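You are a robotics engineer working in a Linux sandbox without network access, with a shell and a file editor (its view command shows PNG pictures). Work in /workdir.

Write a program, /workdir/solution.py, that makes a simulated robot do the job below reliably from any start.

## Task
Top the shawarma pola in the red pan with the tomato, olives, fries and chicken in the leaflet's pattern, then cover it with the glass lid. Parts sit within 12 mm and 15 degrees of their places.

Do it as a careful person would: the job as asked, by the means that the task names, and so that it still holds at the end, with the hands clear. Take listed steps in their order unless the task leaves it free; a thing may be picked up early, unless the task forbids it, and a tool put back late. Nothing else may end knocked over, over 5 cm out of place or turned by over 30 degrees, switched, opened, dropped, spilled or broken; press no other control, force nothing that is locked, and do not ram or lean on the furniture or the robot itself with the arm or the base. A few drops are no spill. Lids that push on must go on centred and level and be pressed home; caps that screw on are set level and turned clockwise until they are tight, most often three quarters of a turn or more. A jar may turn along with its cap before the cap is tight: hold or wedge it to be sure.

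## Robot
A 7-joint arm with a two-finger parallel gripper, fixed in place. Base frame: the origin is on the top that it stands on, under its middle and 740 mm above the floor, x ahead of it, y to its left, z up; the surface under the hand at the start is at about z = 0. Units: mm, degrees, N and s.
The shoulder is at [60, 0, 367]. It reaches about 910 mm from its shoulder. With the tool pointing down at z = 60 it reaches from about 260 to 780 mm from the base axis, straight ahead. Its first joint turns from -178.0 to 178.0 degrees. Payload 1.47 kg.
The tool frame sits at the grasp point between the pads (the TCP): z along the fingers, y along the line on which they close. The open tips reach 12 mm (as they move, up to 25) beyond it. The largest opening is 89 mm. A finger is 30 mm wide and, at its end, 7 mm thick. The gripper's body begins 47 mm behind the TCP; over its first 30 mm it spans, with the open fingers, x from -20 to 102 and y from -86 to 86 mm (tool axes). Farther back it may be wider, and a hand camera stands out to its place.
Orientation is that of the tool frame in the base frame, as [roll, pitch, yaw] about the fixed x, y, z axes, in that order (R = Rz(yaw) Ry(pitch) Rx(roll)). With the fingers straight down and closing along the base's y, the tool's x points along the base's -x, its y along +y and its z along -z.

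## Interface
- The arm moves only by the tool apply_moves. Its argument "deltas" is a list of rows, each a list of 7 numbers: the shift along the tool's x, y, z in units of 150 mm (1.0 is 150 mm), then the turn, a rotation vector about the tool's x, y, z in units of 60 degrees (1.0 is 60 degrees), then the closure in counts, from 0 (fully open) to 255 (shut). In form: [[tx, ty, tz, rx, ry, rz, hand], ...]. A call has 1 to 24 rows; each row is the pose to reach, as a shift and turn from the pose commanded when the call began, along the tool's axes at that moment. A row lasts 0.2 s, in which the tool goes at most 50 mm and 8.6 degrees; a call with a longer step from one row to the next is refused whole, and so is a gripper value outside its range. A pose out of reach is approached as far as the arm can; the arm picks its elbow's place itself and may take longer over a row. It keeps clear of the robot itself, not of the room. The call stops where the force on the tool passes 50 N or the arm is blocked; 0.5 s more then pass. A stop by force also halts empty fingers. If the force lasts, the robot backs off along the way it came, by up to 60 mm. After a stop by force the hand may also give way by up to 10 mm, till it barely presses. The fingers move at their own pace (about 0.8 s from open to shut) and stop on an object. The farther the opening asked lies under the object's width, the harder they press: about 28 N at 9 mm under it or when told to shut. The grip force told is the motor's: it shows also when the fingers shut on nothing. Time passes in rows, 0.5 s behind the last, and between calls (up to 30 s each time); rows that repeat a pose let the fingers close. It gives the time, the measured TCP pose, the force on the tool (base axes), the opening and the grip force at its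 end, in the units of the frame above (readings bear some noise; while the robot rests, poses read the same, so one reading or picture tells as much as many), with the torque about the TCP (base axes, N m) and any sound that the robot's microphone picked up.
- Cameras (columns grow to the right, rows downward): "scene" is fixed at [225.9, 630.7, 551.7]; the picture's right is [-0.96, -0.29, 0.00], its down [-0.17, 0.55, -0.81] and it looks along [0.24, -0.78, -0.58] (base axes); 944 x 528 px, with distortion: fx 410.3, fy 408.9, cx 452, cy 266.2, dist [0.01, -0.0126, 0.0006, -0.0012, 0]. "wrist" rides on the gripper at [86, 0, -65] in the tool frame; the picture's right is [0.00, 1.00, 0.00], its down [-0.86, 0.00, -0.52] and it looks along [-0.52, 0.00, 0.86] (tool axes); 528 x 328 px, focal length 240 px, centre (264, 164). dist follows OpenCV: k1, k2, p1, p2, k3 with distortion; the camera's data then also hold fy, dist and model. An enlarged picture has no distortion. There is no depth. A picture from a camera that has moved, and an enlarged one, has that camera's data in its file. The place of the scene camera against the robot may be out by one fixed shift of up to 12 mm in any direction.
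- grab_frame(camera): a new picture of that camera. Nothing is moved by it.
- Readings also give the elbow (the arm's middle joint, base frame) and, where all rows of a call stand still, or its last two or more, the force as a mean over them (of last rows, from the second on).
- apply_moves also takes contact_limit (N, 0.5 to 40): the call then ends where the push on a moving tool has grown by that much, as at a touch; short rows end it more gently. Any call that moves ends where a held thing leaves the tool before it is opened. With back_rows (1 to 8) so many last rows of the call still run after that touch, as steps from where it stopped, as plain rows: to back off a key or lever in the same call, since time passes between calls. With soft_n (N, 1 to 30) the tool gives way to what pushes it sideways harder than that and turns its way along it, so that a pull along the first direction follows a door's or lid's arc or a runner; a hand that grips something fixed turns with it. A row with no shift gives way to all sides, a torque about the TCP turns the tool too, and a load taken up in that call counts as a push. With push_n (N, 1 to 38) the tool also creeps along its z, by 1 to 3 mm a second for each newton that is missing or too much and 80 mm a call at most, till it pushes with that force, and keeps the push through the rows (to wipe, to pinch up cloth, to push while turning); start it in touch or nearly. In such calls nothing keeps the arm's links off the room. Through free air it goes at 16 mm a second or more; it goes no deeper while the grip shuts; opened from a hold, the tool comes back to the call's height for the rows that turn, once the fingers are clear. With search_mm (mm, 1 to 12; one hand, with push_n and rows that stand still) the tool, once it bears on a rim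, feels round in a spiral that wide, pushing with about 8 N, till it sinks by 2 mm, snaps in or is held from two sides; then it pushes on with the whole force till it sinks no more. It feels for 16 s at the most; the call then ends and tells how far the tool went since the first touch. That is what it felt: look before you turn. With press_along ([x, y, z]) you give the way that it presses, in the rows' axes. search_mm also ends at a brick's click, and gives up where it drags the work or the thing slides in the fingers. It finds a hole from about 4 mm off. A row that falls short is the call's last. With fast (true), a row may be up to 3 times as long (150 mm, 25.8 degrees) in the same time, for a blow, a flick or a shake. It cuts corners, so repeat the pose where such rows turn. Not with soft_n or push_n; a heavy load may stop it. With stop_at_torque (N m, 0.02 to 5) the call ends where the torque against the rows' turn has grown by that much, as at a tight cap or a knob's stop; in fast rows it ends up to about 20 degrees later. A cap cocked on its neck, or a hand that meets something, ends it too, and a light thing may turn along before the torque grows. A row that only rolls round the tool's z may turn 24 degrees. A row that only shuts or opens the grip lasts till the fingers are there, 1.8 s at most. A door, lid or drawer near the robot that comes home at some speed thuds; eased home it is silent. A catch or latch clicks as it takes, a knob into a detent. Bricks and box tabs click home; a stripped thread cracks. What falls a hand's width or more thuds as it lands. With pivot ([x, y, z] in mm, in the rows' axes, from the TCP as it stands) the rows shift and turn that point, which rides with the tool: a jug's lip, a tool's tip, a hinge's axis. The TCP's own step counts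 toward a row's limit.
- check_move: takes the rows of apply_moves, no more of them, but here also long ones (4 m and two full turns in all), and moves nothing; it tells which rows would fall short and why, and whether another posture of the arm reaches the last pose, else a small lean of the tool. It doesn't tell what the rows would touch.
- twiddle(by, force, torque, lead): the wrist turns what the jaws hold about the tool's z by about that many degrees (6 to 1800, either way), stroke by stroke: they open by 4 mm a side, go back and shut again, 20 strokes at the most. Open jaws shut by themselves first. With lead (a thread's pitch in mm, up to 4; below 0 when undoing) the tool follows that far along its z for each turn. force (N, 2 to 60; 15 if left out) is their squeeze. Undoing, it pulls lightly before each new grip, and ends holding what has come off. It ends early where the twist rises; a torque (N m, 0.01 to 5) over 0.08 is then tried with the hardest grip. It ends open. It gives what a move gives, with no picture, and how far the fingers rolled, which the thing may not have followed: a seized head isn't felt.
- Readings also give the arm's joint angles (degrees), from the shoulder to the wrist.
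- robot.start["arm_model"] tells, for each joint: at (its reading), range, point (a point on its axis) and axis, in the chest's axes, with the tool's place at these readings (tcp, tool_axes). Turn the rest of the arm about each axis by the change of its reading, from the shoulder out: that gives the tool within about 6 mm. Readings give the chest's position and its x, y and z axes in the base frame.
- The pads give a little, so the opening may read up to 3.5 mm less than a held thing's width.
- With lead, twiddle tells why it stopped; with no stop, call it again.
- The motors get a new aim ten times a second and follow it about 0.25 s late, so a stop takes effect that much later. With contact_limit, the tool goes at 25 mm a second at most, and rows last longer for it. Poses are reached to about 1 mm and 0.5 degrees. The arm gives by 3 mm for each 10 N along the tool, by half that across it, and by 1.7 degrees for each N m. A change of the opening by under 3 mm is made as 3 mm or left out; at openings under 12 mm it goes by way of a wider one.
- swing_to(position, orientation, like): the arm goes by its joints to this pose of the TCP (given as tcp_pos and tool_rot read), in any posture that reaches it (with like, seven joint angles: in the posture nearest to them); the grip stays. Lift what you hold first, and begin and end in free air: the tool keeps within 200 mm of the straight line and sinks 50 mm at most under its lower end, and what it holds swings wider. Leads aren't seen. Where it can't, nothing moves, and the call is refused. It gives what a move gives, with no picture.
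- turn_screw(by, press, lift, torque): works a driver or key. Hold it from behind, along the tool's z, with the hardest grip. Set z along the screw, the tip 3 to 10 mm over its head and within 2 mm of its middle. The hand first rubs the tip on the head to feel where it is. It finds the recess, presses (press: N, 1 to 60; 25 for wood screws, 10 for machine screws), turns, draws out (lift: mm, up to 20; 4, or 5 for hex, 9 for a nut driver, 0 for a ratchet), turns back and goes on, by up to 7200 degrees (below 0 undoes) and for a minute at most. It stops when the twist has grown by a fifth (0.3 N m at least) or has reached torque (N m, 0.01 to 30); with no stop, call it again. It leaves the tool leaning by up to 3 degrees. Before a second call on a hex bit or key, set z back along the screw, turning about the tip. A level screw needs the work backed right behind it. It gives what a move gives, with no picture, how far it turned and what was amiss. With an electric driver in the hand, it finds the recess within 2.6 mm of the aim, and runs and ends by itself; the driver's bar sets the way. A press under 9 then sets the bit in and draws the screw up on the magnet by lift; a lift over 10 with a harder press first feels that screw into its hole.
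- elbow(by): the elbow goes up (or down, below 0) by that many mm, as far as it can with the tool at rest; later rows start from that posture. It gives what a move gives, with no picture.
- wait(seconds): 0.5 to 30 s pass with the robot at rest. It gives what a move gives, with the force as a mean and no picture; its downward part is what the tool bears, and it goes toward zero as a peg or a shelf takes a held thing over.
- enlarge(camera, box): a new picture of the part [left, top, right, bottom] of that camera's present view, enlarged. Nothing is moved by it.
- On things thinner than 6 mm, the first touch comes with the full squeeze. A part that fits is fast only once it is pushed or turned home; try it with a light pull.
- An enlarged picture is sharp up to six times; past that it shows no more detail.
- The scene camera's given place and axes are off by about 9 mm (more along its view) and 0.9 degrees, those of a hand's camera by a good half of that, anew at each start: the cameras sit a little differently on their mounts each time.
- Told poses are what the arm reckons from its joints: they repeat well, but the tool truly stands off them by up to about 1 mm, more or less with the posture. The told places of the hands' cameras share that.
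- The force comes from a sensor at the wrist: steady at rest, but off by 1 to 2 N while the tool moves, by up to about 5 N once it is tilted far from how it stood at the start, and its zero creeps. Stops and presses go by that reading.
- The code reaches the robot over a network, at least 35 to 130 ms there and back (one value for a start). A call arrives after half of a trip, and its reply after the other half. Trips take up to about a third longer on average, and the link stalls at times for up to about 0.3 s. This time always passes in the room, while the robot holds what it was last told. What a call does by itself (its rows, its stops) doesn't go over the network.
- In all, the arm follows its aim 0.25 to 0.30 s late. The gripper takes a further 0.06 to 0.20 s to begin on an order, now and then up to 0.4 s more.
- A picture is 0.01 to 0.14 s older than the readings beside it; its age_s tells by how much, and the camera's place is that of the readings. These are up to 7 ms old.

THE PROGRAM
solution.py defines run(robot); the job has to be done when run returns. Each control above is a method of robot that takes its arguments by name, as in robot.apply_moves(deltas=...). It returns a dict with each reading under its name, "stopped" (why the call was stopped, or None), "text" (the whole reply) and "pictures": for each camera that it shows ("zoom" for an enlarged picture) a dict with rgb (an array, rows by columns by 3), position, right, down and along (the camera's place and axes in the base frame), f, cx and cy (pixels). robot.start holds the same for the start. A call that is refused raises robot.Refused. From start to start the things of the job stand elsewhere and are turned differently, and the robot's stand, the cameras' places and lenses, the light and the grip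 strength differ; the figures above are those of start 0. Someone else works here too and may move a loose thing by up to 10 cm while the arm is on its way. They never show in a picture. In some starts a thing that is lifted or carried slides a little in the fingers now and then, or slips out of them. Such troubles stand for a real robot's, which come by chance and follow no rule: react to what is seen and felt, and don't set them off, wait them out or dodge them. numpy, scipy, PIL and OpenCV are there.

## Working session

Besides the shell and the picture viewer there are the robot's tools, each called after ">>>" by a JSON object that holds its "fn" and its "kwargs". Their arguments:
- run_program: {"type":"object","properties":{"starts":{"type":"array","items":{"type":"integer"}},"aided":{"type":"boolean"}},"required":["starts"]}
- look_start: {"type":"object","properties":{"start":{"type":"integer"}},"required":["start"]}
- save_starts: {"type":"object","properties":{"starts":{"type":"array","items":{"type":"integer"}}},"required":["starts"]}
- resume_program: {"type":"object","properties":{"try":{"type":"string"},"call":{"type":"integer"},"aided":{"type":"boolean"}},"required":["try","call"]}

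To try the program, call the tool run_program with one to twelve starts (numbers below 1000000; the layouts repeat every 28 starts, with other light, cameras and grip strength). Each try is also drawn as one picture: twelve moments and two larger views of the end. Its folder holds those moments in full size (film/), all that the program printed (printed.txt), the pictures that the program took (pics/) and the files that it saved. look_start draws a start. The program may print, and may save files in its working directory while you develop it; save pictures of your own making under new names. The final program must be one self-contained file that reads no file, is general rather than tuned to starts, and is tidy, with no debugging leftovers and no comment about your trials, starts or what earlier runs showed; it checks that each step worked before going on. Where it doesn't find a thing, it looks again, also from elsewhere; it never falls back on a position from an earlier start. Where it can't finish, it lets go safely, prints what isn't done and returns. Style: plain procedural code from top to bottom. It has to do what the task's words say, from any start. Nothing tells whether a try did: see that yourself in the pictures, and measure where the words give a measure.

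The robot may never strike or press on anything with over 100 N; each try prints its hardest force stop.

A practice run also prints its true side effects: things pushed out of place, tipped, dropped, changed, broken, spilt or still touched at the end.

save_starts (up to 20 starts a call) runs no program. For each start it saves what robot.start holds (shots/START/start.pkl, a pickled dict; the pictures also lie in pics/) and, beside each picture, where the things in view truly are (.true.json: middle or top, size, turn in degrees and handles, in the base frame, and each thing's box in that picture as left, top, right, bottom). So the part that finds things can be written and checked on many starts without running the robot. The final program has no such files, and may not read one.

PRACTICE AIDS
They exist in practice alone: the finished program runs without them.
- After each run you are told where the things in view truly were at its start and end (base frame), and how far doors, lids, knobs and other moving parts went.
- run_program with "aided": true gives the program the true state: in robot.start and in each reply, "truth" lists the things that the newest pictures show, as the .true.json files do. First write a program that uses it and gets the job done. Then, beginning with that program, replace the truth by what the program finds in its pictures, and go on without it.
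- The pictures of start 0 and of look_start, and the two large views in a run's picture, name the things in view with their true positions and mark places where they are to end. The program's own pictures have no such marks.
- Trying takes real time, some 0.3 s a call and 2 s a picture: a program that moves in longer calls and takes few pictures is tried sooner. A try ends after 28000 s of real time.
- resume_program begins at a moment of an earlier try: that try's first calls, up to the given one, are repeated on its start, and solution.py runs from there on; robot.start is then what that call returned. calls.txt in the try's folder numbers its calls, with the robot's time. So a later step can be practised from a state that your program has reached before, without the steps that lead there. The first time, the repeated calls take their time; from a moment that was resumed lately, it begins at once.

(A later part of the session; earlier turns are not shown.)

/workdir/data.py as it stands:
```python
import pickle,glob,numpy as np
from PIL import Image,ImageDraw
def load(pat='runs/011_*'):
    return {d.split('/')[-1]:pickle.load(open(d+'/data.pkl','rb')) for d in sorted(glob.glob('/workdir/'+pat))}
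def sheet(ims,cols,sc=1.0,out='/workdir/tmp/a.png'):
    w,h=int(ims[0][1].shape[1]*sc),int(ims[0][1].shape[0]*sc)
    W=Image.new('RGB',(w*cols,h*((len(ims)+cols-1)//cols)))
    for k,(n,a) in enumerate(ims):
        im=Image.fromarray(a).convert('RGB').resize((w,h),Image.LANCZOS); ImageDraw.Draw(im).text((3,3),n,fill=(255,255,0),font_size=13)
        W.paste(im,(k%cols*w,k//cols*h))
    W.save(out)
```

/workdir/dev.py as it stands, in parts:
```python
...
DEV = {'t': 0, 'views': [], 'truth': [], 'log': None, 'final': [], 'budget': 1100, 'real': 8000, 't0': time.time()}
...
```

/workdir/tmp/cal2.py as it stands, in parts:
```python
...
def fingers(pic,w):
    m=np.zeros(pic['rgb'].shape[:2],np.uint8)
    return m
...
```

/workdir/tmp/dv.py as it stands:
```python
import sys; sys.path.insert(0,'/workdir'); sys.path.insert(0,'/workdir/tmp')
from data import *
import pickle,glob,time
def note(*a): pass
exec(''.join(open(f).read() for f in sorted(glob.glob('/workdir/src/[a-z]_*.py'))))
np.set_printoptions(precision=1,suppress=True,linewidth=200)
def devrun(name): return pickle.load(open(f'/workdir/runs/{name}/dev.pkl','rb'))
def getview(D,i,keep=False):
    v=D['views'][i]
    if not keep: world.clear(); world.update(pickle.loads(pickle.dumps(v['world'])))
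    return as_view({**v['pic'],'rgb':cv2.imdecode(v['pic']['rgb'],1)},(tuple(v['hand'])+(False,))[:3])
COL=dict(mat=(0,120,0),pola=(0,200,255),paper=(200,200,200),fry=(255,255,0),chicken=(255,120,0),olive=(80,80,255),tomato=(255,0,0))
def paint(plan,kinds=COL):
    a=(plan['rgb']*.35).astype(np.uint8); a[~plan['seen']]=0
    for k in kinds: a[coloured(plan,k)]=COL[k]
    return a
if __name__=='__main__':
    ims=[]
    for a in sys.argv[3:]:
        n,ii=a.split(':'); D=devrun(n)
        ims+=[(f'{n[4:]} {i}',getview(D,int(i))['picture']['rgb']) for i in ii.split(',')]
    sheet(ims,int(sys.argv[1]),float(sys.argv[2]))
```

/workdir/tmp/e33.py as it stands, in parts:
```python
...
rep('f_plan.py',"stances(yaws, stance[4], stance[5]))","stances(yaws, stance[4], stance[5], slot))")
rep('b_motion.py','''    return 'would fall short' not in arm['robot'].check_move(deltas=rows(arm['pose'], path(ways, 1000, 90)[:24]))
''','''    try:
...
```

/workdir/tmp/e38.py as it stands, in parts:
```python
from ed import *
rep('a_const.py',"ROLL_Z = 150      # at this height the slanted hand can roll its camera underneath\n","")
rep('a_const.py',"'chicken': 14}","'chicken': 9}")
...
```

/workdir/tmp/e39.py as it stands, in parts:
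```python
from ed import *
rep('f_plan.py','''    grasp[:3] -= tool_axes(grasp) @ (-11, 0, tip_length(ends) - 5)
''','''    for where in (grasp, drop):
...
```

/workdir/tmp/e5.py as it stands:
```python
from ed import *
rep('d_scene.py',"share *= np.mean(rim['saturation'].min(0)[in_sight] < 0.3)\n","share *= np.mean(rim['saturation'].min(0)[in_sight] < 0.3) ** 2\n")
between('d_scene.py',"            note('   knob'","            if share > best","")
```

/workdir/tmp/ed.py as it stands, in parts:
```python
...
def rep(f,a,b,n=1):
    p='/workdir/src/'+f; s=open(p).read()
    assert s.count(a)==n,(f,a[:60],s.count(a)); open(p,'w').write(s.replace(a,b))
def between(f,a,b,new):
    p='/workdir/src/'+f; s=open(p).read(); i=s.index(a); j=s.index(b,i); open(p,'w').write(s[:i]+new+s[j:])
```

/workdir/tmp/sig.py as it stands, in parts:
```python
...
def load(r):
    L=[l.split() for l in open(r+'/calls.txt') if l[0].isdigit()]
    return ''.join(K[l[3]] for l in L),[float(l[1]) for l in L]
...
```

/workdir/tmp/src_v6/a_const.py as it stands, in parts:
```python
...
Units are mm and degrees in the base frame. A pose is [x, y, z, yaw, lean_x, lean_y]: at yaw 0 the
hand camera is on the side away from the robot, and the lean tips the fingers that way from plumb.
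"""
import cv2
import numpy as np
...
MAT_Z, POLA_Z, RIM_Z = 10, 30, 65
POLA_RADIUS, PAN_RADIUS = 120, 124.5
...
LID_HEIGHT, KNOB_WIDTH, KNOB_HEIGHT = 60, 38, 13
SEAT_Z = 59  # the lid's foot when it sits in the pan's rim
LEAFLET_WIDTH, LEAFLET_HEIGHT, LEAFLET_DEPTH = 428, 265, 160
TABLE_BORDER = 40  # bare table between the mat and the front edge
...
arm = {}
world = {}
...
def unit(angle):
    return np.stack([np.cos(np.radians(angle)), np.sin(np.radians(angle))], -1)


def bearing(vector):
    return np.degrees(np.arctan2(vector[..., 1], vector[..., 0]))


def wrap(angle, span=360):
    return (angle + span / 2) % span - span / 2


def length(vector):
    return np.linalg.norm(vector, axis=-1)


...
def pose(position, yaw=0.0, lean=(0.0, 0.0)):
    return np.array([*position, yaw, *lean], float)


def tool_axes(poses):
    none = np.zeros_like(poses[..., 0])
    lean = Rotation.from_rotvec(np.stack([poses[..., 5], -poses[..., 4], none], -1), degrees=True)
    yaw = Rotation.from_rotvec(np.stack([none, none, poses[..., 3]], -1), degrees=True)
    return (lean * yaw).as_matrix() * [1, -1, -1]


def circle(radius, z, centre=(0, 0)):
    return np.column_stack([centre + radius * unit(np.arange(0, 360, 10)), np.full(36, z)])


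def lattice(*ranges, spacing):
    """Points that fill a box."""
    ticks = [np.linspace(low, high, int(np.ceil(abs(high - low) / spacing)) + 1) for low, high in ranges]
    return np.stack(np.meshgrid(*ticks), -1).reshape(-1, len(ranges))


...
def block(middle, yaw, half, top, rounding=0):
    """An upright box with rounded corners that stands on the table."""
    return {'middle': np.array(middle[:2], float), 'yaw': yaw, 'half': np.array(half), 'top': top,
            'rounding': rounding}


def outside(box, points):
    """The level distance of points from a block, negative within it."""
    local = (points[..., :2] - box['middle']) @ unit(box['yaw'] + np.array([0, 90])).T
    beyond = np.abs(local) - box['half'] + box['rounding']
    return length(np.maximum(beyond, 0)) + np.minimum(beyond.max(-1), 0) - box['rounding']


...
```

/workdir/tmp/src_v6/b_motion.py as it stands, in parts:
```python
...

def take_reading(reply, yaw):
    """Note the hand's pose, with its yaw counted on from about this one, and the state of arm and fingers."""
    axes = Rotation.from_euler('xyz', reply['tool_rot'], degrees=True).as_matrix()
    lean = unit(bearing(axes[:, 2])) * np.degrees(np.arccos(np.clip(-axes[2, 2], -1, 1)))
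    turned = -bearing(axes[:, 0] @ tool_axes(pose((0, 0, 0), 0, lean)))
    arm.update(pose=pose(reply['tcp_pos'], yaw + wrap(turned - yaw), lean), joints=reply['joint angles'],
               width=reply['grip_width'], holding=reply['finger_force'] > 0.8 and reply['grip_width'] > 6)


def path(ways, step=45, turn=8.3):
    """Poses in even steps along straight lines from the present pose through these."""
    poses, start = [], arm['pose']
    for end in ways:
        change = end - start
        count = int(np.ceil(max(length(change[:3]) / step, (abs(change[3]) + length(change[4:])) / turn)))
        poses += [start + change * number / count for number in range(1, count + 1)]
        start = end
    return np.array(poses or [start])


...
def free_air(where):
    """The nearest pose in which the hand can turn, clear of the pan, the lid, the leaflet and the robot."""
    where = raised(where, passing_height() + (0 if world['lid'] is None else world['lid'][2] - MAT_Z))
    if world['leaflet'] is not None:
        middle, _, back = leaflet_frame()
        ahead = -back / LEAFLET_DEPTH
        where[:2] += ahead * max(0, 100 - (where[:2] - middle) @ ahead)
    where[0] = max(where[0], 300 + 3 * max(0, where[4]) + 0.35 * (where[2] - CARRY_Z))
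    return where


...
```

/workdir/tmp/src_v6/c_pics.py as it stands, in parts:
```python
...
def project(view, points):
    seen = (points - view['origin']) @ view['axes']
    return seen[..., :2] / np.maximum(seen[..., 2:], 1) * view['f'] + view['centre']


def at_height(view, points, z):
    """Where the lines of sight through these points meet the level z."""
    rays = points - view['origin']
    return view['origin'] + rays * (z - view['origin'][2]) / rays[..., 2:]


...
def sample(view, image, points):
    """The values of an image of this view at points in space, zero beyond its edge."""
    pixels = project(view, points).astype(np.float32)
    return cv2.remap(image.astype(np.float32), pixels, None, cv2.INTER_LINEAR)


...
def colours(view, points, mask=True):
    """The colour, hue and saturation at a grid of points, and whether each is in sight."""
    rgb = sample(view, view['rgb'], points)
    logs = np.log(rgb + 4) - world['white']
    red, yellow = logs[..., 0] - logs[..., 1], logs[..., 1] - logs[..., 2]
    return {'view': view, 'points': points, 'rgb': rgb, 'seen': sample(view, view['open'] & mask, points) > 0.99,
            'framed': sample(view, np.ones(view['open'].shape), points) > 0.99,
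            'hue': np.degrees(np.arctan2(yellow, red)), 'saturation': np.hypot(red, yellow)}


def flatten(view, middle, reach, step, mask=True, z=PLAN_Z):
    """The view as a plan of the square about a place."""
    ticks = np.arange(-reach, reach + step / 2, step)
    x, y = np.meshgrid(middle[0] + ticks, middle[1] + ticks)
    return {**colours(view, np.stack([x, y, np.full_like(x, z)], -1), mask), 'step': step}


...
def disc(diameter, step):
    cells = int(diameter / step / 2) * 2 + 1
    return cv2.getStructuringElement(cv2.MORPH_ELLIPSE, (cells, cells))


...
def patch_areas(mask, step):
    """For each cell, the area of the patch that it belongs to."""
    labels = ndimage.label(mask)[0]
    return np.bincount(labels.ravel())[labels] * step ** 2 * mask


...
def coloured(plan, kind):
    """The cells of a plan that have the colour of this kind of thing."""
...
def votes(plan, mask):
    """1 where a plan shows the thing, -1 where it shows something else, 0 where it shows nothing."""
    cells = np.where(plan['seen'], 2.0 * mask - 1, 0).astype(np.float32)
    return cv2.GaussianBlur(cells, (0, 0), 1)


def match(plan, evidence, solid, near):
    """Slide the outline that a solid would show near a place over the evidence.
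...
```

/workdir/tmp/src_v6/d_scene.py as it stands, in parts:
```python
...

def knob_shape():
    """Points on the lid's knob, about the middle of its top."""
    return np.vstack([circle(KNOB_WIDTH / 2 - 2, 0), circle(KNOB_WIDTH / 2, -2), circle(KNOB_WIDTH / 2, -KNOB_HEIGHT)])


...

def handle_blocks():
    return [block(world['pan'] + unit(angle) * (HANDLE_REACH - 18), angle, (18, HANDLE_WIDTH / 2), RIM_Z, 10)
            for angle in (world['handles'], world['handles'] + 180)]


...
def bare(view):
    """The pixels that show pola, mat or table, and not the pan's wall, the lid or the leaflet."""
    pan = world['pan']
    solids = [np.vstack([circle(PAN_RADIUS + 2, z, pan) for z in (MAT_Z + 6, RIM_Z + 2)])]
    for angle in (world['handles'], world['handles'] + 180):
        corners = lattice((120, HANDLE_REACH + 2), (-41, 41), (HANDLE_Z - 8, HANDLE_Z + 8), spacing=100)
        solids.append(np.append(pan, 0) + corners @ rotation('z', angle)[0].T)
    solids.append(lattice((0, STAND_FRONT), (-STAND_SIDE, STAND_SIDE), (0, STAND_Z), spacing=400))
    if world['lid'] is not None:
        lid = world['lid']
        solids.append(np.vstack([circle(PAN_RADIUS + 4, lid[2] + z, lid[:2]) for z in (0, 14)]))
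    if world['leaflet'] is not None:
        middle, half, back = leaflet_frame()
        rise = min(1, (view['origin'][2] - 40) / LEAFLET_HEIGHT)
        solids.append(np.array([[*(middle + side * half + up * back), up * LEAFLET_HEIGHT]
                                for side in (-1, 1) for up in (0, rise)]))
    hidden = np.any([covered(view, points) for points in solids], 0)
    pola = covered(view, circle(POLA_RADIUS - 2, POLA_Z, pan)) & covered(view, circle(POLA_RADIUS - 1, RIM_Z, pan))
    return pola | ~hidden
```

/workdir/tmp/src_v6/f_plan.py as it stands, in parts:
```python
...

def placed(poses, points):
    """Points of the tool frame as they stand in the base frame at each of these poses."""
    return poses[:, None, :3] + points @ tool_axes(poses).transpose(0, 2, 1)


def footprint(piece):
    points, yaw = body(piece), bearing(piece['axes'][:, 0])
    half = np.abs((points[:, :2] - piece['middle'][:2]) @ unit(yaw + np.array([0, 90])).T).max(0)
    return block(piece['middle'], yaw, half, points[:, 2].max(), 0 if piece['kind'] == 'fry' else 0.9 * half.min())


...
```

View /workdir/tmp/a.png

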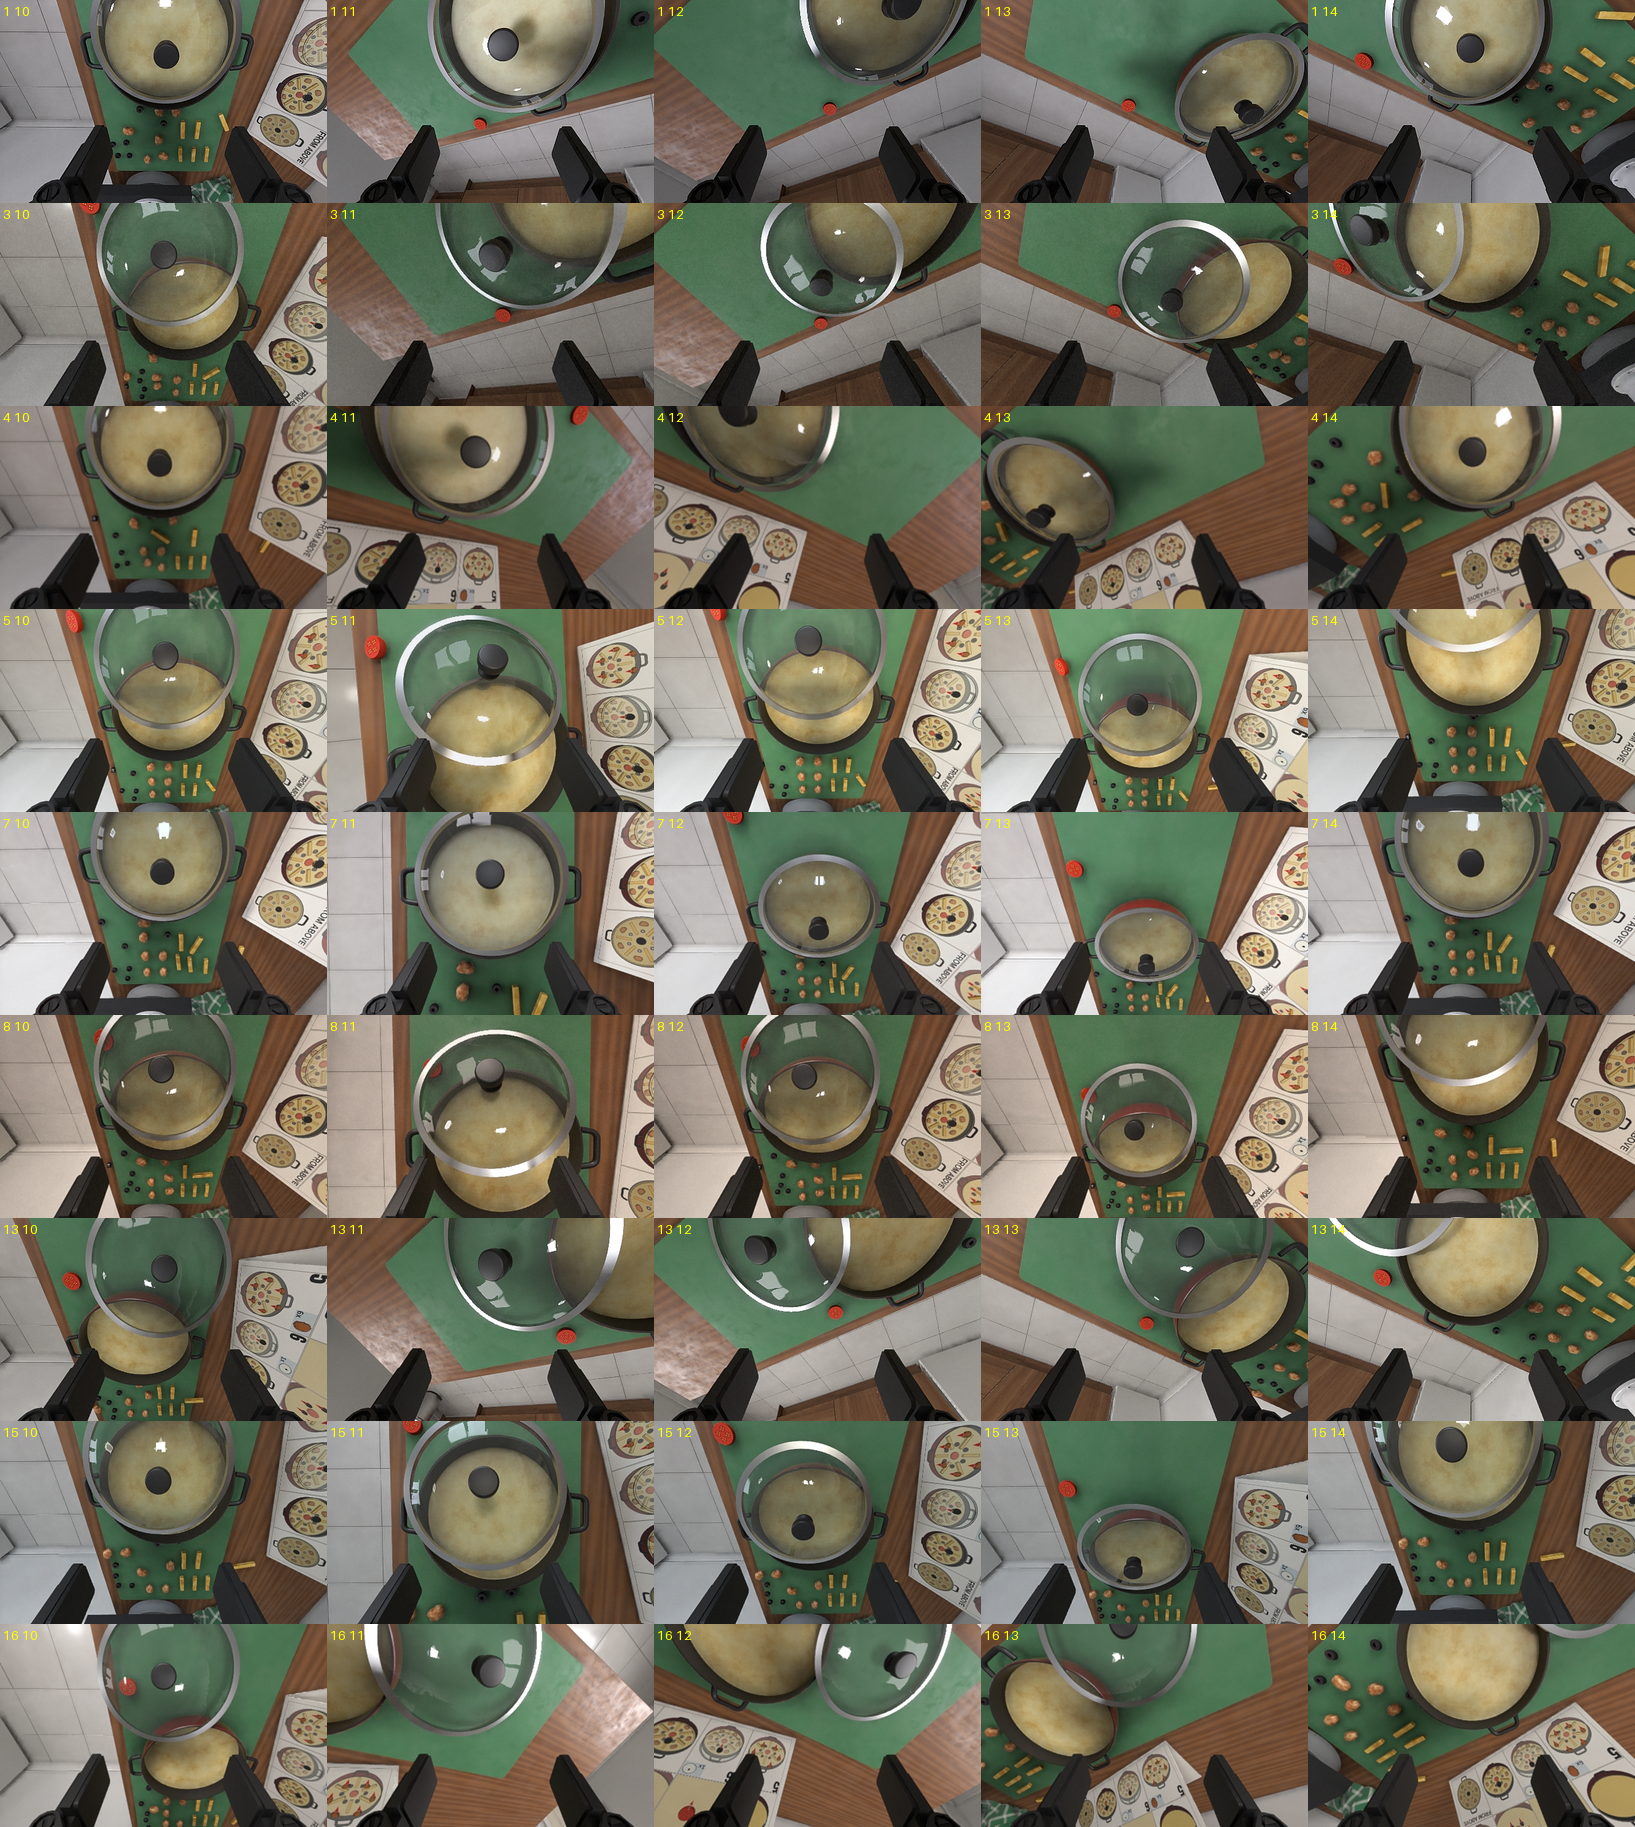

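```bash
cd /workdir; cat > tmp/lidset.py <<'E'
"""lid views with truth: list of (run, index, true pose)"""
import sys; sys.path.insert(0,'/workdir/tmp')
from dv import *
import os
def lidviews(runs):
    for r in runs:
        D=devrun(r)
        for i,v in enumerate(D['views']):
            L=[t for t in v['truth'] if 'lid' in t['name']]
            if not L or 'handles' not in v['world'] or v['pic']['f']>300: continue
            t=L[0]; c=np.array(t['centre']); pan=v['world']['pan']
            if c[2]>100: continue
            way=(c[:2]-pan)/max(length(c[:2]-pan),1e-6); a=np.radians(t['tilt'])
            top=c+30*np.array([*(way*np.sin(a)),np.cos(a)])
            view=getview(D,i)
            px=project(view,top)
            if not(25<px[0]<503 and 25<px[1]<300) or sample(view,view['open'],(top+knob_shape())[None]).min()<0.99: continue
            if length(view['origin']-top)>340: continue
            yield r,i,view,pose(top,0,-way*t['tilt'])
R35=[os.path.basename(r) for r in sorted(glob.glob('/workdir/runs/035_start*'))]
RFLAT=[os.path.basename(r) for p in ('030','031','032') for r in sorted(glob.glob(f'/workdir/runs/{p}_start*'))]
if __name__=='__main__':
    ims=[]
    for r,i,view,lid in lidviews(R35):
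        if i<9 or i>11: continue
        radii=np.arange(95,145,0.5)
        ang=np.arange(0,360,1.0)
        pts=lid[:3]+np.dstack([radii[:,None]*unit(ang)[:,0],radii[:,None]*unit(ang)[:,1],np.full((len(radii),360),52)])@tool_axes(lid).T
        c=colours(view,pts)
        a=np.vstack([c['rgb'],np.repeat(np.clip(0.4-c['saturation'],0,0.25)[...,None]*1000*c['seen'][...,None],3,2)]).astype(np.uint8)
        a[[50,150],::6]=(255,0,0)
        ims.append((f'{r[4:]} {i}',a))
    sheet(ims[:25],5,0.9)
E
python3 tmp/lidset.py
```

```text
(no output)
```

View /workdir/tmp/a.png

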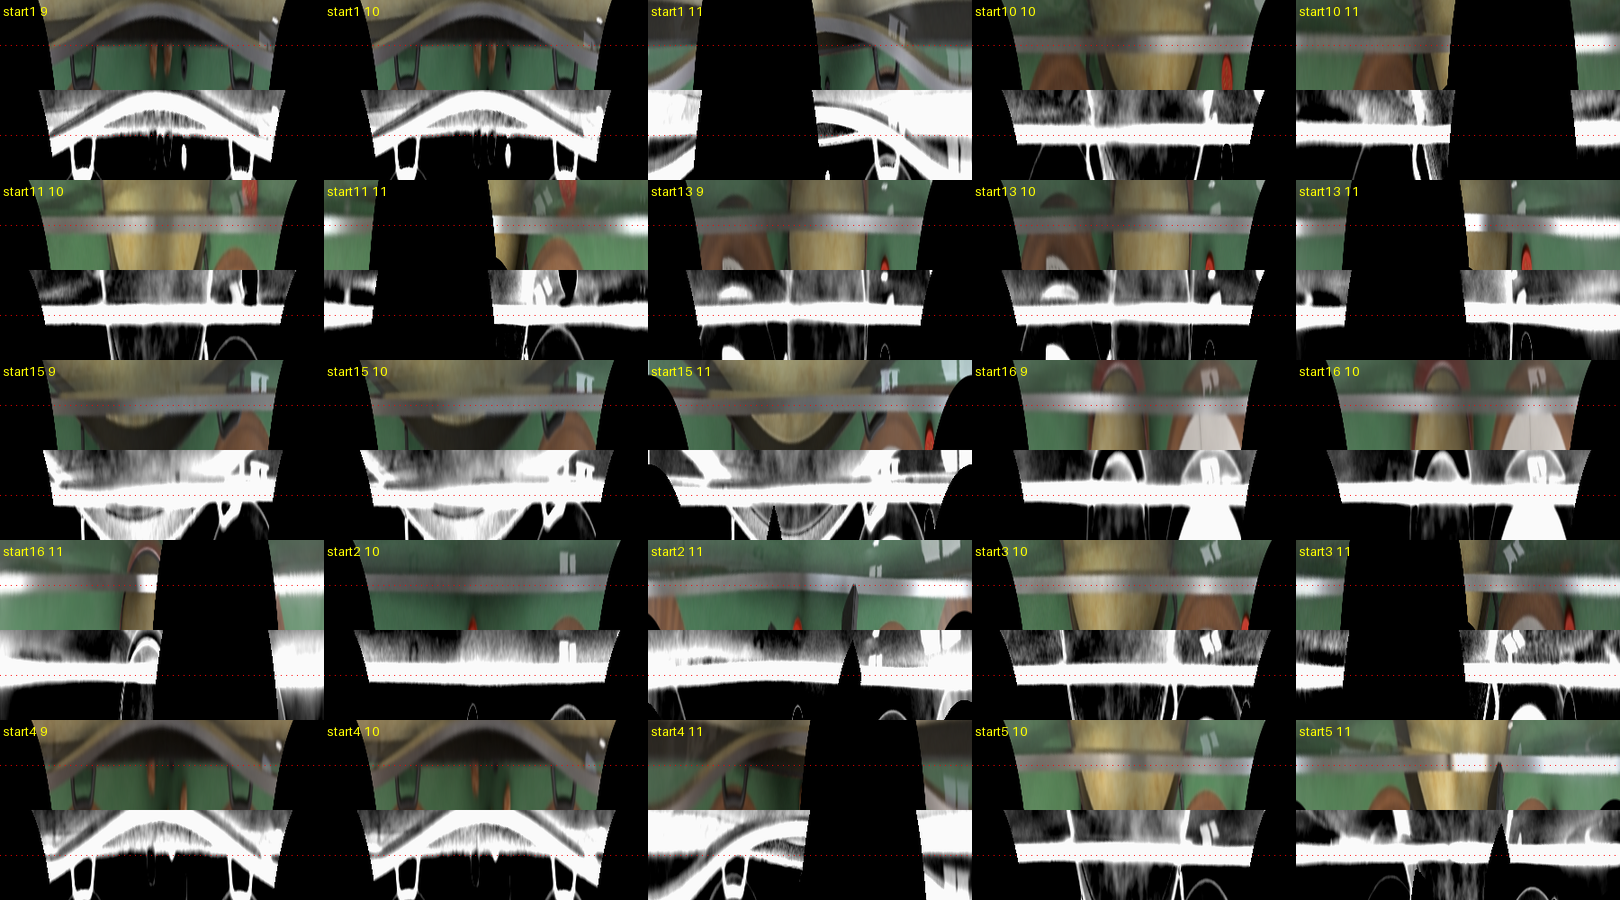

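```bash
cd /workdir; sed -i "s|way=(c\[:2\]-pan)/max(length(c\[:2\]-pan),1e-6); a=|way=(c[:2]-pan)/max(length(c[:2]-pan),1e-6)*(-1 if length(c[:2]-pan)<30 else 1); a=|" tmp/lidset.py
cat > tmp/lid1.py <<'E'
import sys; sys.path.insert(0,'/workdir/tmp')
from lidset import *
def metal(c,mode):
    g=np.clip((0.4-c['saturation'])/0.25,0,1)
    L=c['rgb'].max(-1)
    if mode==1: g=g*np.clip((L-45)/40,0,1)
    if mode==2: g=g*np.clip(np.log(L+4)-3.5,0,1.2)
    return g
def evid(view,lids,mode):
    cs=[colours(view,placed(lids,circle(r,52))) for r in (109,117,122,130)]
    m=[metal(c,mode) for c in cs]; seen=np.all([c['seen'] for c in cs],0)
    return ((m[1]+m[2]-m[0]-m[3])/2*seen).mean(1)
leans=lattice((-24,24),(-24,24),spacing=2)
for name,runs in (('drop',R35),('flat',RFLAT)):
    rows_=[]
    for r,i,view,lid in lidviews(runs):
        out=[]
        for mode in (0,1,2):
            lids=np.tile(lid,(len(leans),1)); lids[:,4:]=leans
            e=evid(view,lids,mode); b=e.argmax(); out+=[length(leans[b]-lid[4:]),e[b]]
        rows_.append([lid[2]]+out)
        if max(out[::2])>5: print(r,i,lid,np.round(out,2).tolist())
    a=np.array(rows_); print(name,len(a),'mean',a.mean(0).round(2).tolist(),'max',a.max(0).round(2).tolist(),'min',a.min(0).round(2).tolist())
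E
time python3 tmp/lid1.py
```

```text
035_start15 13 [589. -30. 125.   0.  -0.  -0.] [5.66, 0.46, 0.0, 0.61, 0.0, 0.73]
drop 80 mean [97.97, 1.03, 0.48, 0.78, 0.54, 0.74, 0.62] max [125.0, 5.66, 0.75, 2.57, 0.77, 2.0, 0.91] min [70.0, 0.0, 0.21, 0.0, 0.28, 0.0, 0.33]
flat 96 mean [93.85, 0.61, 0.43, 0.43, 0.49, 0.28, 0.55] max [121.98, 2.83, 0.61, 2.83, 0.67, 2.83, 0.77] min [70.0, 0.0, 0.21, 0.0, 0.28, 0.0, 0.34]
real	0m11.502s
user	0m11.208s
sys	0m0.272s
```

```bash
cd /workdir; cat > tmp/e50.py <<'E'
import sys; sys.path.insert(0,'/workdir/tmp')
from ed import *
rep('a_const.py',"SEAT_Z = 59  # the lid's foot when it sits in the pan's rim\n","PARKED_Z, SEATED_Z = 70, 119  # the top of the knob when the lid lies on the mat, and when it sits in the pan's rim\n")
rep('a_const.py',"""hand camera is on the side away from the robot, and the lean tips the fingers that way from plumb.
""","""hand camera is on the side away from the robot, and the lean tips the fingers that way from plumb.
The lid's pose is told in the same way, by the top of its knob and the axis that runs down from there.
""")
rep('a_const.py',"""def circle(radius""",'''def as_pose(position, axes, yaw):
    """The pose that has these tool axes, with its yaw counted on from about this one."""
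    lean = unit(bearing(axes[:, 2])) * np.degrees(np.arccos(np.clip(-axes[2, 2], -1, 1)))
    turned = -bearing(axes[:, 0] @ tool_axes(pose((0, 0, 0), 0, lean)))
    return pose(position, yaw + wrap(turned - yaw), lean)


def placed(poses, points):
    """Points of the tool frame as they stand in the base frame at each of these poses."""
    return poses[:, None, :3] + points @ tool_axes(poses).transpose(0, 2, 1)


def circle(radius''')
between('f_plan.py','def placed(','def footprint','')
between('b_motion.py','def take_reading','def path(','''def take_reading(reply, yaw):
    """Note the hand's pose and the state of arm and fingers."""
    axes = Rotation.from_euler('xyz', reply['tool_rot'], degrees=True).as_matrix()
    arm.update(pose=as_pose(reply['tcp_pos'], axes, yaw), joints=reply['joint angles'],
               width=reply['grip_width'], holding=reply['finger_force'] > 0.8 and reply['grip_width'] > 6)


''')
rep('b_motion.py',"world['lid'][2] - MAT_Z))","world['lid'][2] - PARKED_Z))")
between('f_plan.py',"        lid = world['lid']\n","    if world['leaflet']","""        blocks += [block(world['lid'], 0, (radius, radius), world['lid'][2] - under, radius)
                   for radius, under in ((PAN_RADIUS + 1, 44), (100, 26), (KNOB_WIDTH / 2, 0))]
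""")
between('d_scene.py',"        lid = world['lid']\n","    if world['leaflet']","""        rim = np.vstack([circle(PAN_RADIUS + 4, LID_HEIGHT - up) for up in (0, 14)])
        solids.append(placed(world['lid'][None], rim)[0])
""")
between('d_scene.py','def knob_shape','def handle_blocks','''def knob_shape(lid):
    """Points on the knob of a lid in this pose, about the middle of its top."""
    rings = [circle(KNOB_WIDTH / 2 - 2, 0), circle(KNOB_WIDTH / 2, 2), circle(KNOB_WIDTH / 2, KNOB_HEIGHT)]
    return np.vstack(rings) @ tool_axes(lid).T


def spot_knob(view, lid, reach):
    """How well the knob shows within reach of where it should be, and the place of its top."""
    plan = flatten(view, lid, reach + KNOB_WIDTH / 2, 0.5, z=lid[2])
    return match(plan, votes(plan, coloured(plan, 'knob')), knob_shape(lid), lid[:3])[1:]


def rim_evidence(view, lids):
    """For each pose of the lid, how plainly a light grey ring shows where its metal rim would be."""
    evidence, seen = 0, True
    for radius, weight in ((109, -0.5), (117, 0.5), (122, 0.5), (130, -0.5)):
        ring = colours(view, placed(lids, circle(radius, LID_HEIGHT - 8)))
        grey, light = 1.6 - 4 * ring['saturation'], np.log(ring['rgb'].max(-1) + 4) - 3.5
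        evidence, seen = evidence + weight * grey.clip(0, 1) * light.clip(0, 1.2), seen & ring['seen']
    return (evidence * seen).mean(1)


def fit_rim(views, tops, spacing):
    """How plainly the rim shows and the lid's pose, for the best lean about the best of these tops of its knob."""
    lids = np.array([pose(top, 0, lean) for top in tops for lean in lattice((-24, 24), (-24, 24), spacing=spacing)])
    evidence = np.mean([rim_evidence(view, lids) for view in views], 0) - 0.003 * length(lids[:, 4:])
    return evidence.max(), lids[evidence.argmax()]


def find_lid(view, near, reach, step, levels):
    """The pose of the lid near a place, with its top on one of these levels: a dark knob within a metal rim."""
    plan = flatten(view, near, reach + KNOB_WIDTH, step, z=near[2])
    dark = coloured(plan, 'knob')
    wide = ndimage.binary_opening(dark | ~plan['seen'], disc(24, step), border_value=1)
    labels, count = ndimage.label(dark & wide & (patch_areas(wide, step) < 3000))
    best, found = 0.2, None
    for label in range(1, count + 1):
        patch = labels == label
        _, share, top = match(plan, votes(plan, patch), knob_shape(near), plan['points'][patch].mean(0))
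        if share > 0.25 and outside(world['mat'], top) < 20:
            evidence, lid = fit_rim([view], [at_height(view, top, level) for level in levels], 4)
            DEV.setdefault('cands', []).append((share, evidence, lid))  # dev
            if evidence > best:
                best, found = evidence, lid
    return found


''')
E
python3 tmp/e50.py
cat > tmp/lid2.py <<'E'
import sys; sys.path.insert(0,'/workdir/tmp')
import dv
from lidset import *
from multiprocessing import Pool
dv.DEV={}
LEVELS=np.arange(60,136,5)
def job(r):
    D=devrun(r); out=[]
    for i,v in enumerate(D['views']):
        if v['pic']['f']>300: continue
        if i>14 and i<len(D['views'])-8 and i%10: continue
        L=[t for t in v['truth'] if 'lid' in t['name']]
        W=[u['world'] for u in D['views'] if 'handles' in u['world']]
        if not W: continue
        if 'handles' not in v['world']: v['world']=W[0]
        top=None
        if L:
            t=L[0]; c=np.array(t['centre']); pan=v['world']['pan']
            way=(c[:2]-pan)/max(length(c[:2]-pan),1e-6)*(-1 if length(c[:2]-pan)<30 else 1); a=np.radians(t['tilt'])
            top=c+30*np.array([*(way*np.sin(a)),np.cos(a)])
        view=getview(D,i)
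        vis=False
        if top is not None:
            px=project(view,top); vis=(15<px[0]<513 and 15<px[1]<313) and sample(view,view['open'],(top+knob_shape(pose(top)))[None]).min()>0.99
        for z in ((70,) if i<3 else (70,119)):
            dv.DEV['cands']=[]
            if i<3: near=pose(np.append(world['mat']['middle'],70)); f=find_lid(view,near,450,2,[70])
            else: near=pose(at_height(view,view['origin']+view['axes']@[0,-0.3,1],z)); f=find_lid(view,near,150,1,LEVELS)
            out.append((r,i,z,vis,top,f,dv.DEV['cands'],None if top is None else length(view['origin']-top),None if top is None else np.abs(at_height(view,top,z)[:2]-near[:2]).max()))
    return out
if __name__=='__main__':
    runs=R35+RFLAT+[os.path.basename(r) for p in ('022','028') for r in sorted(glob.glob(f'/workdir/runs/{p}_start*'))]
    with Pool(os.cpu_count()) as p: res=sum(p.map(job,runs),[])
    pickle.dump(res,open('/workdir/tmp/lid2.pkl','wb'))
E
nproc; time python3 tmp/lid2.py
cat > tmp/lid3.py <<'E'
import pickle,numpy as np
np.set_printoptions(precision=1,suppress=True,linewidth=200)
res=pickle.load(open('/workdir/tmp/lid2.pkl','rb')); L=np.linalg.norm
true=[];false=[];miss=[]
for r,i,z,vis,top,f,c,dist,off in res:
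    hit=False
    for share,ev,lid in c:
        if top is not None and L(lid[:3]-top)<35: true.append((ev,share,L(lid[:3]-top),r,i,z,dist)); hit=True
        else: false.append((ev,share,r,i,z,lid,top))
    if vis and not hit and (i in(1,2) or (i>2 and dist<330 and off<140)): miss.append((r,i,z,round(dist),top))
print(len(res),'true',len(true),'false',len(false),'miss',len(miss))
print('weakest true'); [print(' %.2f %.2f %.1f'%t[:3],t[3:6],round(t[6])) for t in sorted(true)[:14]]
print('worst err'); [print(' %.2f %.2f %.1f'%t[:3],t[3:6],round(t[6])) for t in sorted(true,key=lambda t:-t[2])[:8]]
print('strongest false'); [print(' %.2f %.2f'%t[:2],*t[2:]) for t in sorted(false,key=lambda t:-t[0])[:14]]
print('miss'); [print(' ',*m) for m in miss[:40]]
E
python3 tmp/lid3.py
```

```text
2
1942 true 457 false 222 miss 124
weakest true
 0.27 0.69 5.4 ('035_start2', 8, 70) 182
 0.29 0.88 1.7 ('035_start11', 11, 70) 186
 0.31 0.63 7.0 ('030_start177', 10, 119) 219
 0.32 0.64 7.0 ('022_start58', 121, 119) 220
 0.32 0.72 3.7 ('022_start58', 122, 119) 190
 0.33 0.90 3.1 ('022_start58', 121, 70) 220
 0.34 0.39 1.5 ('035_start13', 11, 119) 187
 0.34 0.81 13.8 ('035_start3', 14, 119) 259
 0.34 0.90 1.4 ('035_start13', 11, 70) 187
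 0.34 0.67 1.2 ('030_start2', 8, 70) 182
 0.35 0.90 3.3 ('028_start85', 129, 70) 184
 0.35 0.91 3.2 ('030_start177', 10, 70) 219
 0.35 0.90 3.8 ('022_start75', 120, 70) 182
 0.35 0.70 8.5 ('035_start1', 14, 119) 210
worst err
 0.34 0.81 13.8 ('035_start3', 14, 119) 259
 0.38 0.85 10.5 ('035_start10', 11, 70) 190
 0.39 0.27 10.5 ('035_start10', 11, 119) 190
 0.36 0.41 10.0 ('035_start13', 12, 119) 240
 0.38 0.90 9.9 ('035_start13', 12, 70) 240
 0.35 0.70 8.5 ('035_start1', 14, 119) 210
 0.37 0.58 8.3 ('030_start4', 10, 119) 221
 0.43 0.90 7.5 ('035_start7', 14, 70) 215
strongest false
 0.34 0.37 032_start25 9 70 [624. -82. 125.   0. -24.  12.] [553. -45. 143.]
 0.33 0.67 022_start75 117 70 [909.4 -22.8 110.    0.  -12.    8. ] [897. -28.  70.]
 0.29 0.58 031_start3 8 70 [913.6 -75.4 105.    0.  -12.   -8. ] [891. -67.  70.]
 0.29 0.59 031_start22 8 70 [909.9  -5.8 110.    0.  -16.    4. ] [894. -20.  70.]
 0.28 0.70 028_start146 127 70 [891.9 -18.6 105.    0.    0.  -20. ] [886. -42.  70.]
 0.26 0.44 030_start4 9 119 [631.5 -27.7 120.    0.  -24.   -4. ] [551. -44. 145.]
 0.25 0.51 022_start58 123 119 [627.4 -75.5 130.    0.  -24.   -4. ] [554.6 -95.2 146. ]
 0.25 0.43 022_start52 133 119 [922.4 -11.2 100.    0.  -12.   -4. ] [906.   2.  70.]
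 0.25 0.60 035_start3 8 70 [949.1 -40.8  60.    0.  -16.   -8. ] [891. -67.  70.]
 0.25 0.39 028_start94 119 119 [638.9 -46.4 110.    0.  -24.    0. ] [552. -45. 143.]
 0.25 0.46 022_start58 120 119 [639.4 -92.6 115.    0.  -24.    0. ] [552. -95. 144.]
 0.25 0.44 030_start13 9 119 [640.  -27.9 115.    0.  -24.   -4. ] [555. -42. 144.]
 0.24 0.38 028_start140 116 119 [641.3 -29.4 105.    0.  -24.   -4. ] [553. -44. 145.]
 0.24 0.45 022_start54 116 119 [641.2 -40.9 110.    0.  -24.    0. ] [553. -42. 144.]
miss
  035_start1 7 119 224 [843. -65.  70.]
  035_start1 8 119 191 [843. -65.  70.]
  035_start10 7 119 215 [873.  27.  70.]
  035_start10 8 119 190 [873.  27.  70.]
  035_start11 7 119 216 [860.  21.  70.]
  035_start11 8 119 185 [860.  21.  70.]
  035_start13 7 119 219 [876.  -5.  70.]
  035_start13 8 119 187 [876.  -5.  70.]
  035_start15 7 119 214 [843. -65.  70.]
  035_start15 8 119 185 [843. -65.  70.]
  035_start16 7 119 218 [846. -60.  70.]
  035_start16 8 119 190 [846. -60.  70.]
  035_start2 7 119 211 [872. -45.  70.]
  035_start2 8 119 182 [872. -45.  70.]
  035_start2 10 119 206 [864. -69.  70.]
  035_start2 11 119 175 [864. -69.  70.]
  035_start3 7 119 212 [891. -67.  70.]
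  035_start3 8 119 184 [891. -67.  70.]
  035_start4 7 119 222 [898. -85.  70.]
  035_start4 8 119 193 [898. -85.  70.]
  035_start5 7 119 212 [843. -65.  70.]
  035_start5 8 119 186 [843. -65.  70.]
  035_start7 7 119 228 [851. -93.  70.]
  035_start7 8 119 198 [851. -93.  70.]
  035_start8 7 119 218 [843. -65.  70.]
  035_start8 8 119 190 [843. -65.  70.]
  030_start10 7 119 220 [873.  27.  70.]
  030_start10 8 119 188 [873.  27.  70.]
  030_start108 7 119 215 [906.   2.  70.]
  030_start108 8 119 189 [906.   2.  70.]
  030_start11 7 119 214 [860.  21.  70.]
  030_start11 8 119 187 [860.  21.  70.]
  030_start13 7 119 216 [876.  -5.  70.]
  030_start13 8 119 189 [876.  -5.  70.]
  030_start177 7 119 218 [904. -77.  70.]
  030_start177 8 119 191 [904. -77.  70.]
  030_start2 7 119 210 [872. -45.  70.]
  030_start2 8 119 182 [872. -45.  70.]
  030_start3 7 119 212 [891. -67.  70.]
  030_start3 8 119 169 [843. -19.  70.]
real	2m49.672s
user	4m52.312s
sys	0m8.921s
```

```bash
cd /workdir; cat > tmp/lid4.py <<'E'
import sys; sys.path.insert(0,'/workdir/tmp')
import dv
from lidset import *
from multiprocessing import Pool
dv.DEV={}
LEVELS=np.arange(60,136,5)
def refine(views,lid):
    nudges=np.insert(lattice(*[(-1,1)]*5,spacing=1),3,0,axis=1)
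    for size in (4,4,2,2,1,1,0.5,0.5):
        lids=lid+size*nudges
        e=np.mean([rim_evidence(v,lids) for v in views],0); lid=lids[e.argmax()]
    return e.max(),lid
def job(r):
    V=list(lidviews([r])); out=[]
    for (_,i,a,lid),(_,j,b,lid2) in zip(V,V[1:]):
        ra,rb=a['origin']-lid[:3],b['origin']-lid[:3]
        if j!=i+1 or length(lid-lid2)>0.1 or not(length(rb)<205 and 200<length(ra)<262) or ra@rb/length(ra)/length(rb)>0.93: continue
        near=pose((*lid[:2],70 if lid[2]<75 else 119))
        f=find_lid(a,near,150,1,LEVELS); g=None if f is None else find_lid(b,f,60,0.7,LEVELS)
        if g is None: out.append((r,i,lid,f,None)); continue
        levels=np.arange(60,136)[:,None]
        s,t=at_height(a,f[:3],levels),at_height(b,g[:3],levels); gaps=length(s-t)
        k=min(range(len(levels)),key=lambda k:gaps[k]-4*(levels[k,0] in(70,119)))
        top=(2*s[k]+t[k])/3
        e0,l0=fit_rim([a,b],[top],2)
        e1,l1=refine([a,b],l0)
        out.append((r,i,lid,f,(gaps[k],e0,l0,e1,l1,world['pan'].copy())))
    return out
if __name__=='__main__':
    runs=R35+RFLAT+[os.path.basename(r) for p in ('022','028') for r in sorted(glob.glob(f'/workdir/runs/{p}_start*'))]
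    with Pool(2) as p: res=sum(p.map(job,runs),[])
    pickle.dump(res,open('/workdir/tmp/lid4.pkl','wb'))
    groups={'mat':[],'seat':[],'tilt':[]}
    for r,i,lid,f,x in res:
        if x is None: print('MISS',r,i,lid,f); continue
        gap,e0,l0,e1,l1,pan=x
        g='mat' if lid[2]<75 else 'seat' if r[:3]!='035' else 'tilt'
        groups[g].append(np.r_[gap,e0,length((l0-lid)[:2]),abs(l0-lid)[2],length((l0-lid)[4:]),e1,length((l1-lid)[:2]),abs(l1-lid)[2],length((l1-lid)[4:])])
        if g=='tilt': print(r,i,lid,round(gap,1),round(e0,2),l0-lid,round(e1,2),l1-lid)
    for g,a in groups.items():
        a=np.array(a); print(g,len(a),'gap e0 xy z lean | e1 xy z lean'); print('  mean',a.mean(0).round(2).tolist()); print('  max ',a.max(0).round(2).tolist()); print('  min ',a.min(0).round(2).tolist())
E
time python3 tmp/lid4.py
```

```text
multiprocessing.pool.RemoteTraceback: 
"""
Traceback (most recent call last):
  File "/workdir/tmp/lid4.py", line 14, in job
    V=list(lidviews([r])); out=[]
  File "/workdir/tmp/lidset.py", line 17, in lidviews
    if not(25<px[0]<503 and 25<px[1]<300) or sample(view,view['open'],(top+knob_shape())[None]).min()<0.99: continue
                                                                           ~~~~~~~~~~^^
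TypeError: knob_shape() missing 1 required positional argument: 'lid'
"""

The above exception was the direct cause of the following exception:

Traceback (most recent call last):
  File "/workdir/tmp/lid4.py", line 31, in <module>
    with Pool(2) as p: res=sum(p.map(job,runs),[])
                               ~~~~~^^^^^^^^^^
TypeError: knob_shape() missing 1 required positional argument: 'lid'

real	0m1.046s
user	0m1.499s
sys	0m0.175s
```

```bash
cd /workdir; sed -i 's/knob_shape())/knob_shape(pose(top)))/' tmp/lidset.py; time python3 tmp/lid4.py
```

```text
035_start1 10 [561.9 -44.2 121.8   0.    6.    0.4] 0.8 0.48 [ 1.9  1.3 -2.8  0.   0.  -0.4] 0.56 [-1.6  1.3 -1.8  0.   1.  -0.4]
035_start10 10 [682.3 -84.9 105.4   0.  -18.2   5.6] 0.5 0.53 [-0.5  0.2  1.6  0.   0.2  0.4] 0.62 [ 2.5 -1.8 -1.4  0.  -0.8  0.4]
035_start11 10 [703.2 -27.9 103.5   0.  -17.9  -2.1] 4.6 0.16 [-0.5  0.2 15.5  0.   7.9  0.1] 0.67 [-9.   1.2  0.5  0.   4.4 -0.4]
035_start13 10 [ 740.9 -101.6   99.8    0.   -15.2    5. ] 0.5 0.44 [-0.5  0.7  4.2  0.   1.2 -1. ] 0.61 [ 2.   2.7  0.2  0.   0.2 -1. ]
035_start15 10 [589. -30. 125.   0.  -0.  -0.] 3.3 0.42 [ 0.1 -0.7 -6.   0.  -2.   0. ] 0.57 [ 1.1  0.3 -1.5  0.  -1.  -1. ]
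035_start16 10 [779.9  33.2  97.1   0.  -13.4  -4.2] 1.6 0.47 [-1.   1.6  0.9  0.   1.4  0.2] 0.52 [-2.  -1.4 -1.1  0.   1.4  0.2]
035_start3 10 [694.8   1.9 103.5   0.  -17.1  -5.6] 3.1 0.17 [ 2.  -0.7 15.5  0.   5.1 -2.4] 0.7 [ 1.   1.8  0.5  0.   0.1 -0.4]
035_start4 10 [562.9 -44.6 122.7   0.    7.9   1.2] 1.6 0.42 [ 1.3 -0.5 -3.7  0.   0.1 -1.2] 0.55 [-6.7 -1.  -1.7  0.   2.6 -0.7]
035_start5 10 [691.7 -28.9 105.4   0.  -18.9  -2.1] 1.0 0.73 [-0.6  1.2 -0.4  0.   0.9  0.1] 0.79 [ 0.4  1.7 -1.4  0.   0.4 -0.4]
035_start7 10 [556.5 -45.6 122.    0.    2.9  -0.7] 1.0 0.46 [ 0.2  0.2 -3.   0.  -0.9  0.7] 0.54 [-0.3 -0.3  0.   0.  -1.4  0.7]
035_start8 10 [663.6 -25.1 109.    0.  -20.7  -3.7] 4.1 0.28 [-0.2  1.7 10.   0.   4.7 -0.3] 0.82 [-0.7  3.7 -1.5  0.   0.2 -1.8]
MISS 022_start52 132 [906.   2.  70.   0.  -0.  -0.] [906.   1.  70.   0.   0.   0.]
mat 57 gap e0 xy z lean | e1 xy z lean
  mean [1.25, 0.62, 1.32, 0.0, 0.0, 0.64, 2.38, 1.21, 0.97]
  max  [3.96, 0.81, 3.0, 0.0, 0.0, 0.82, 5.6, 4.5, 2.83]
  min  [0.0, 0.43, 0.23, 0.0, 0.0, 0.46, 0.23, 0.0, 0.0]
seat 45 gap e0 xy z lean | e1 xy z lean
  mean [1.22, 0.49, 1.19, 0.46, 0.18, 0.53, 3.53, 1.23, 1.57]
  max  [3.53, 0.62, 2.63, 2.98, 2.0, 0.64, 9.74, 3.0, 4.0]
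  min  [0.04, 0.36, 0.04, 0.0, 0.0, 0.44, 0.15, 0.0, 0.0]
tilt 11 gap e0 xy z lean | e1 xy z lean
  mean [2.01, 0.42, 1.25, 5.77, 2.48, 0.63, 3.25, 1.05, 1.57]
  max  [4.59, 0.73, 2.32, 15.47, 7.88, 0.82, 9.1, 1.84, 4.4]
  min  [0.53, 0.16, 0.32, 0.37, 0.41, 0.52, 0.39, 0.04, 0.39]
real	0m44.239s
user	1m17.559s
sys	0m1.007s
```

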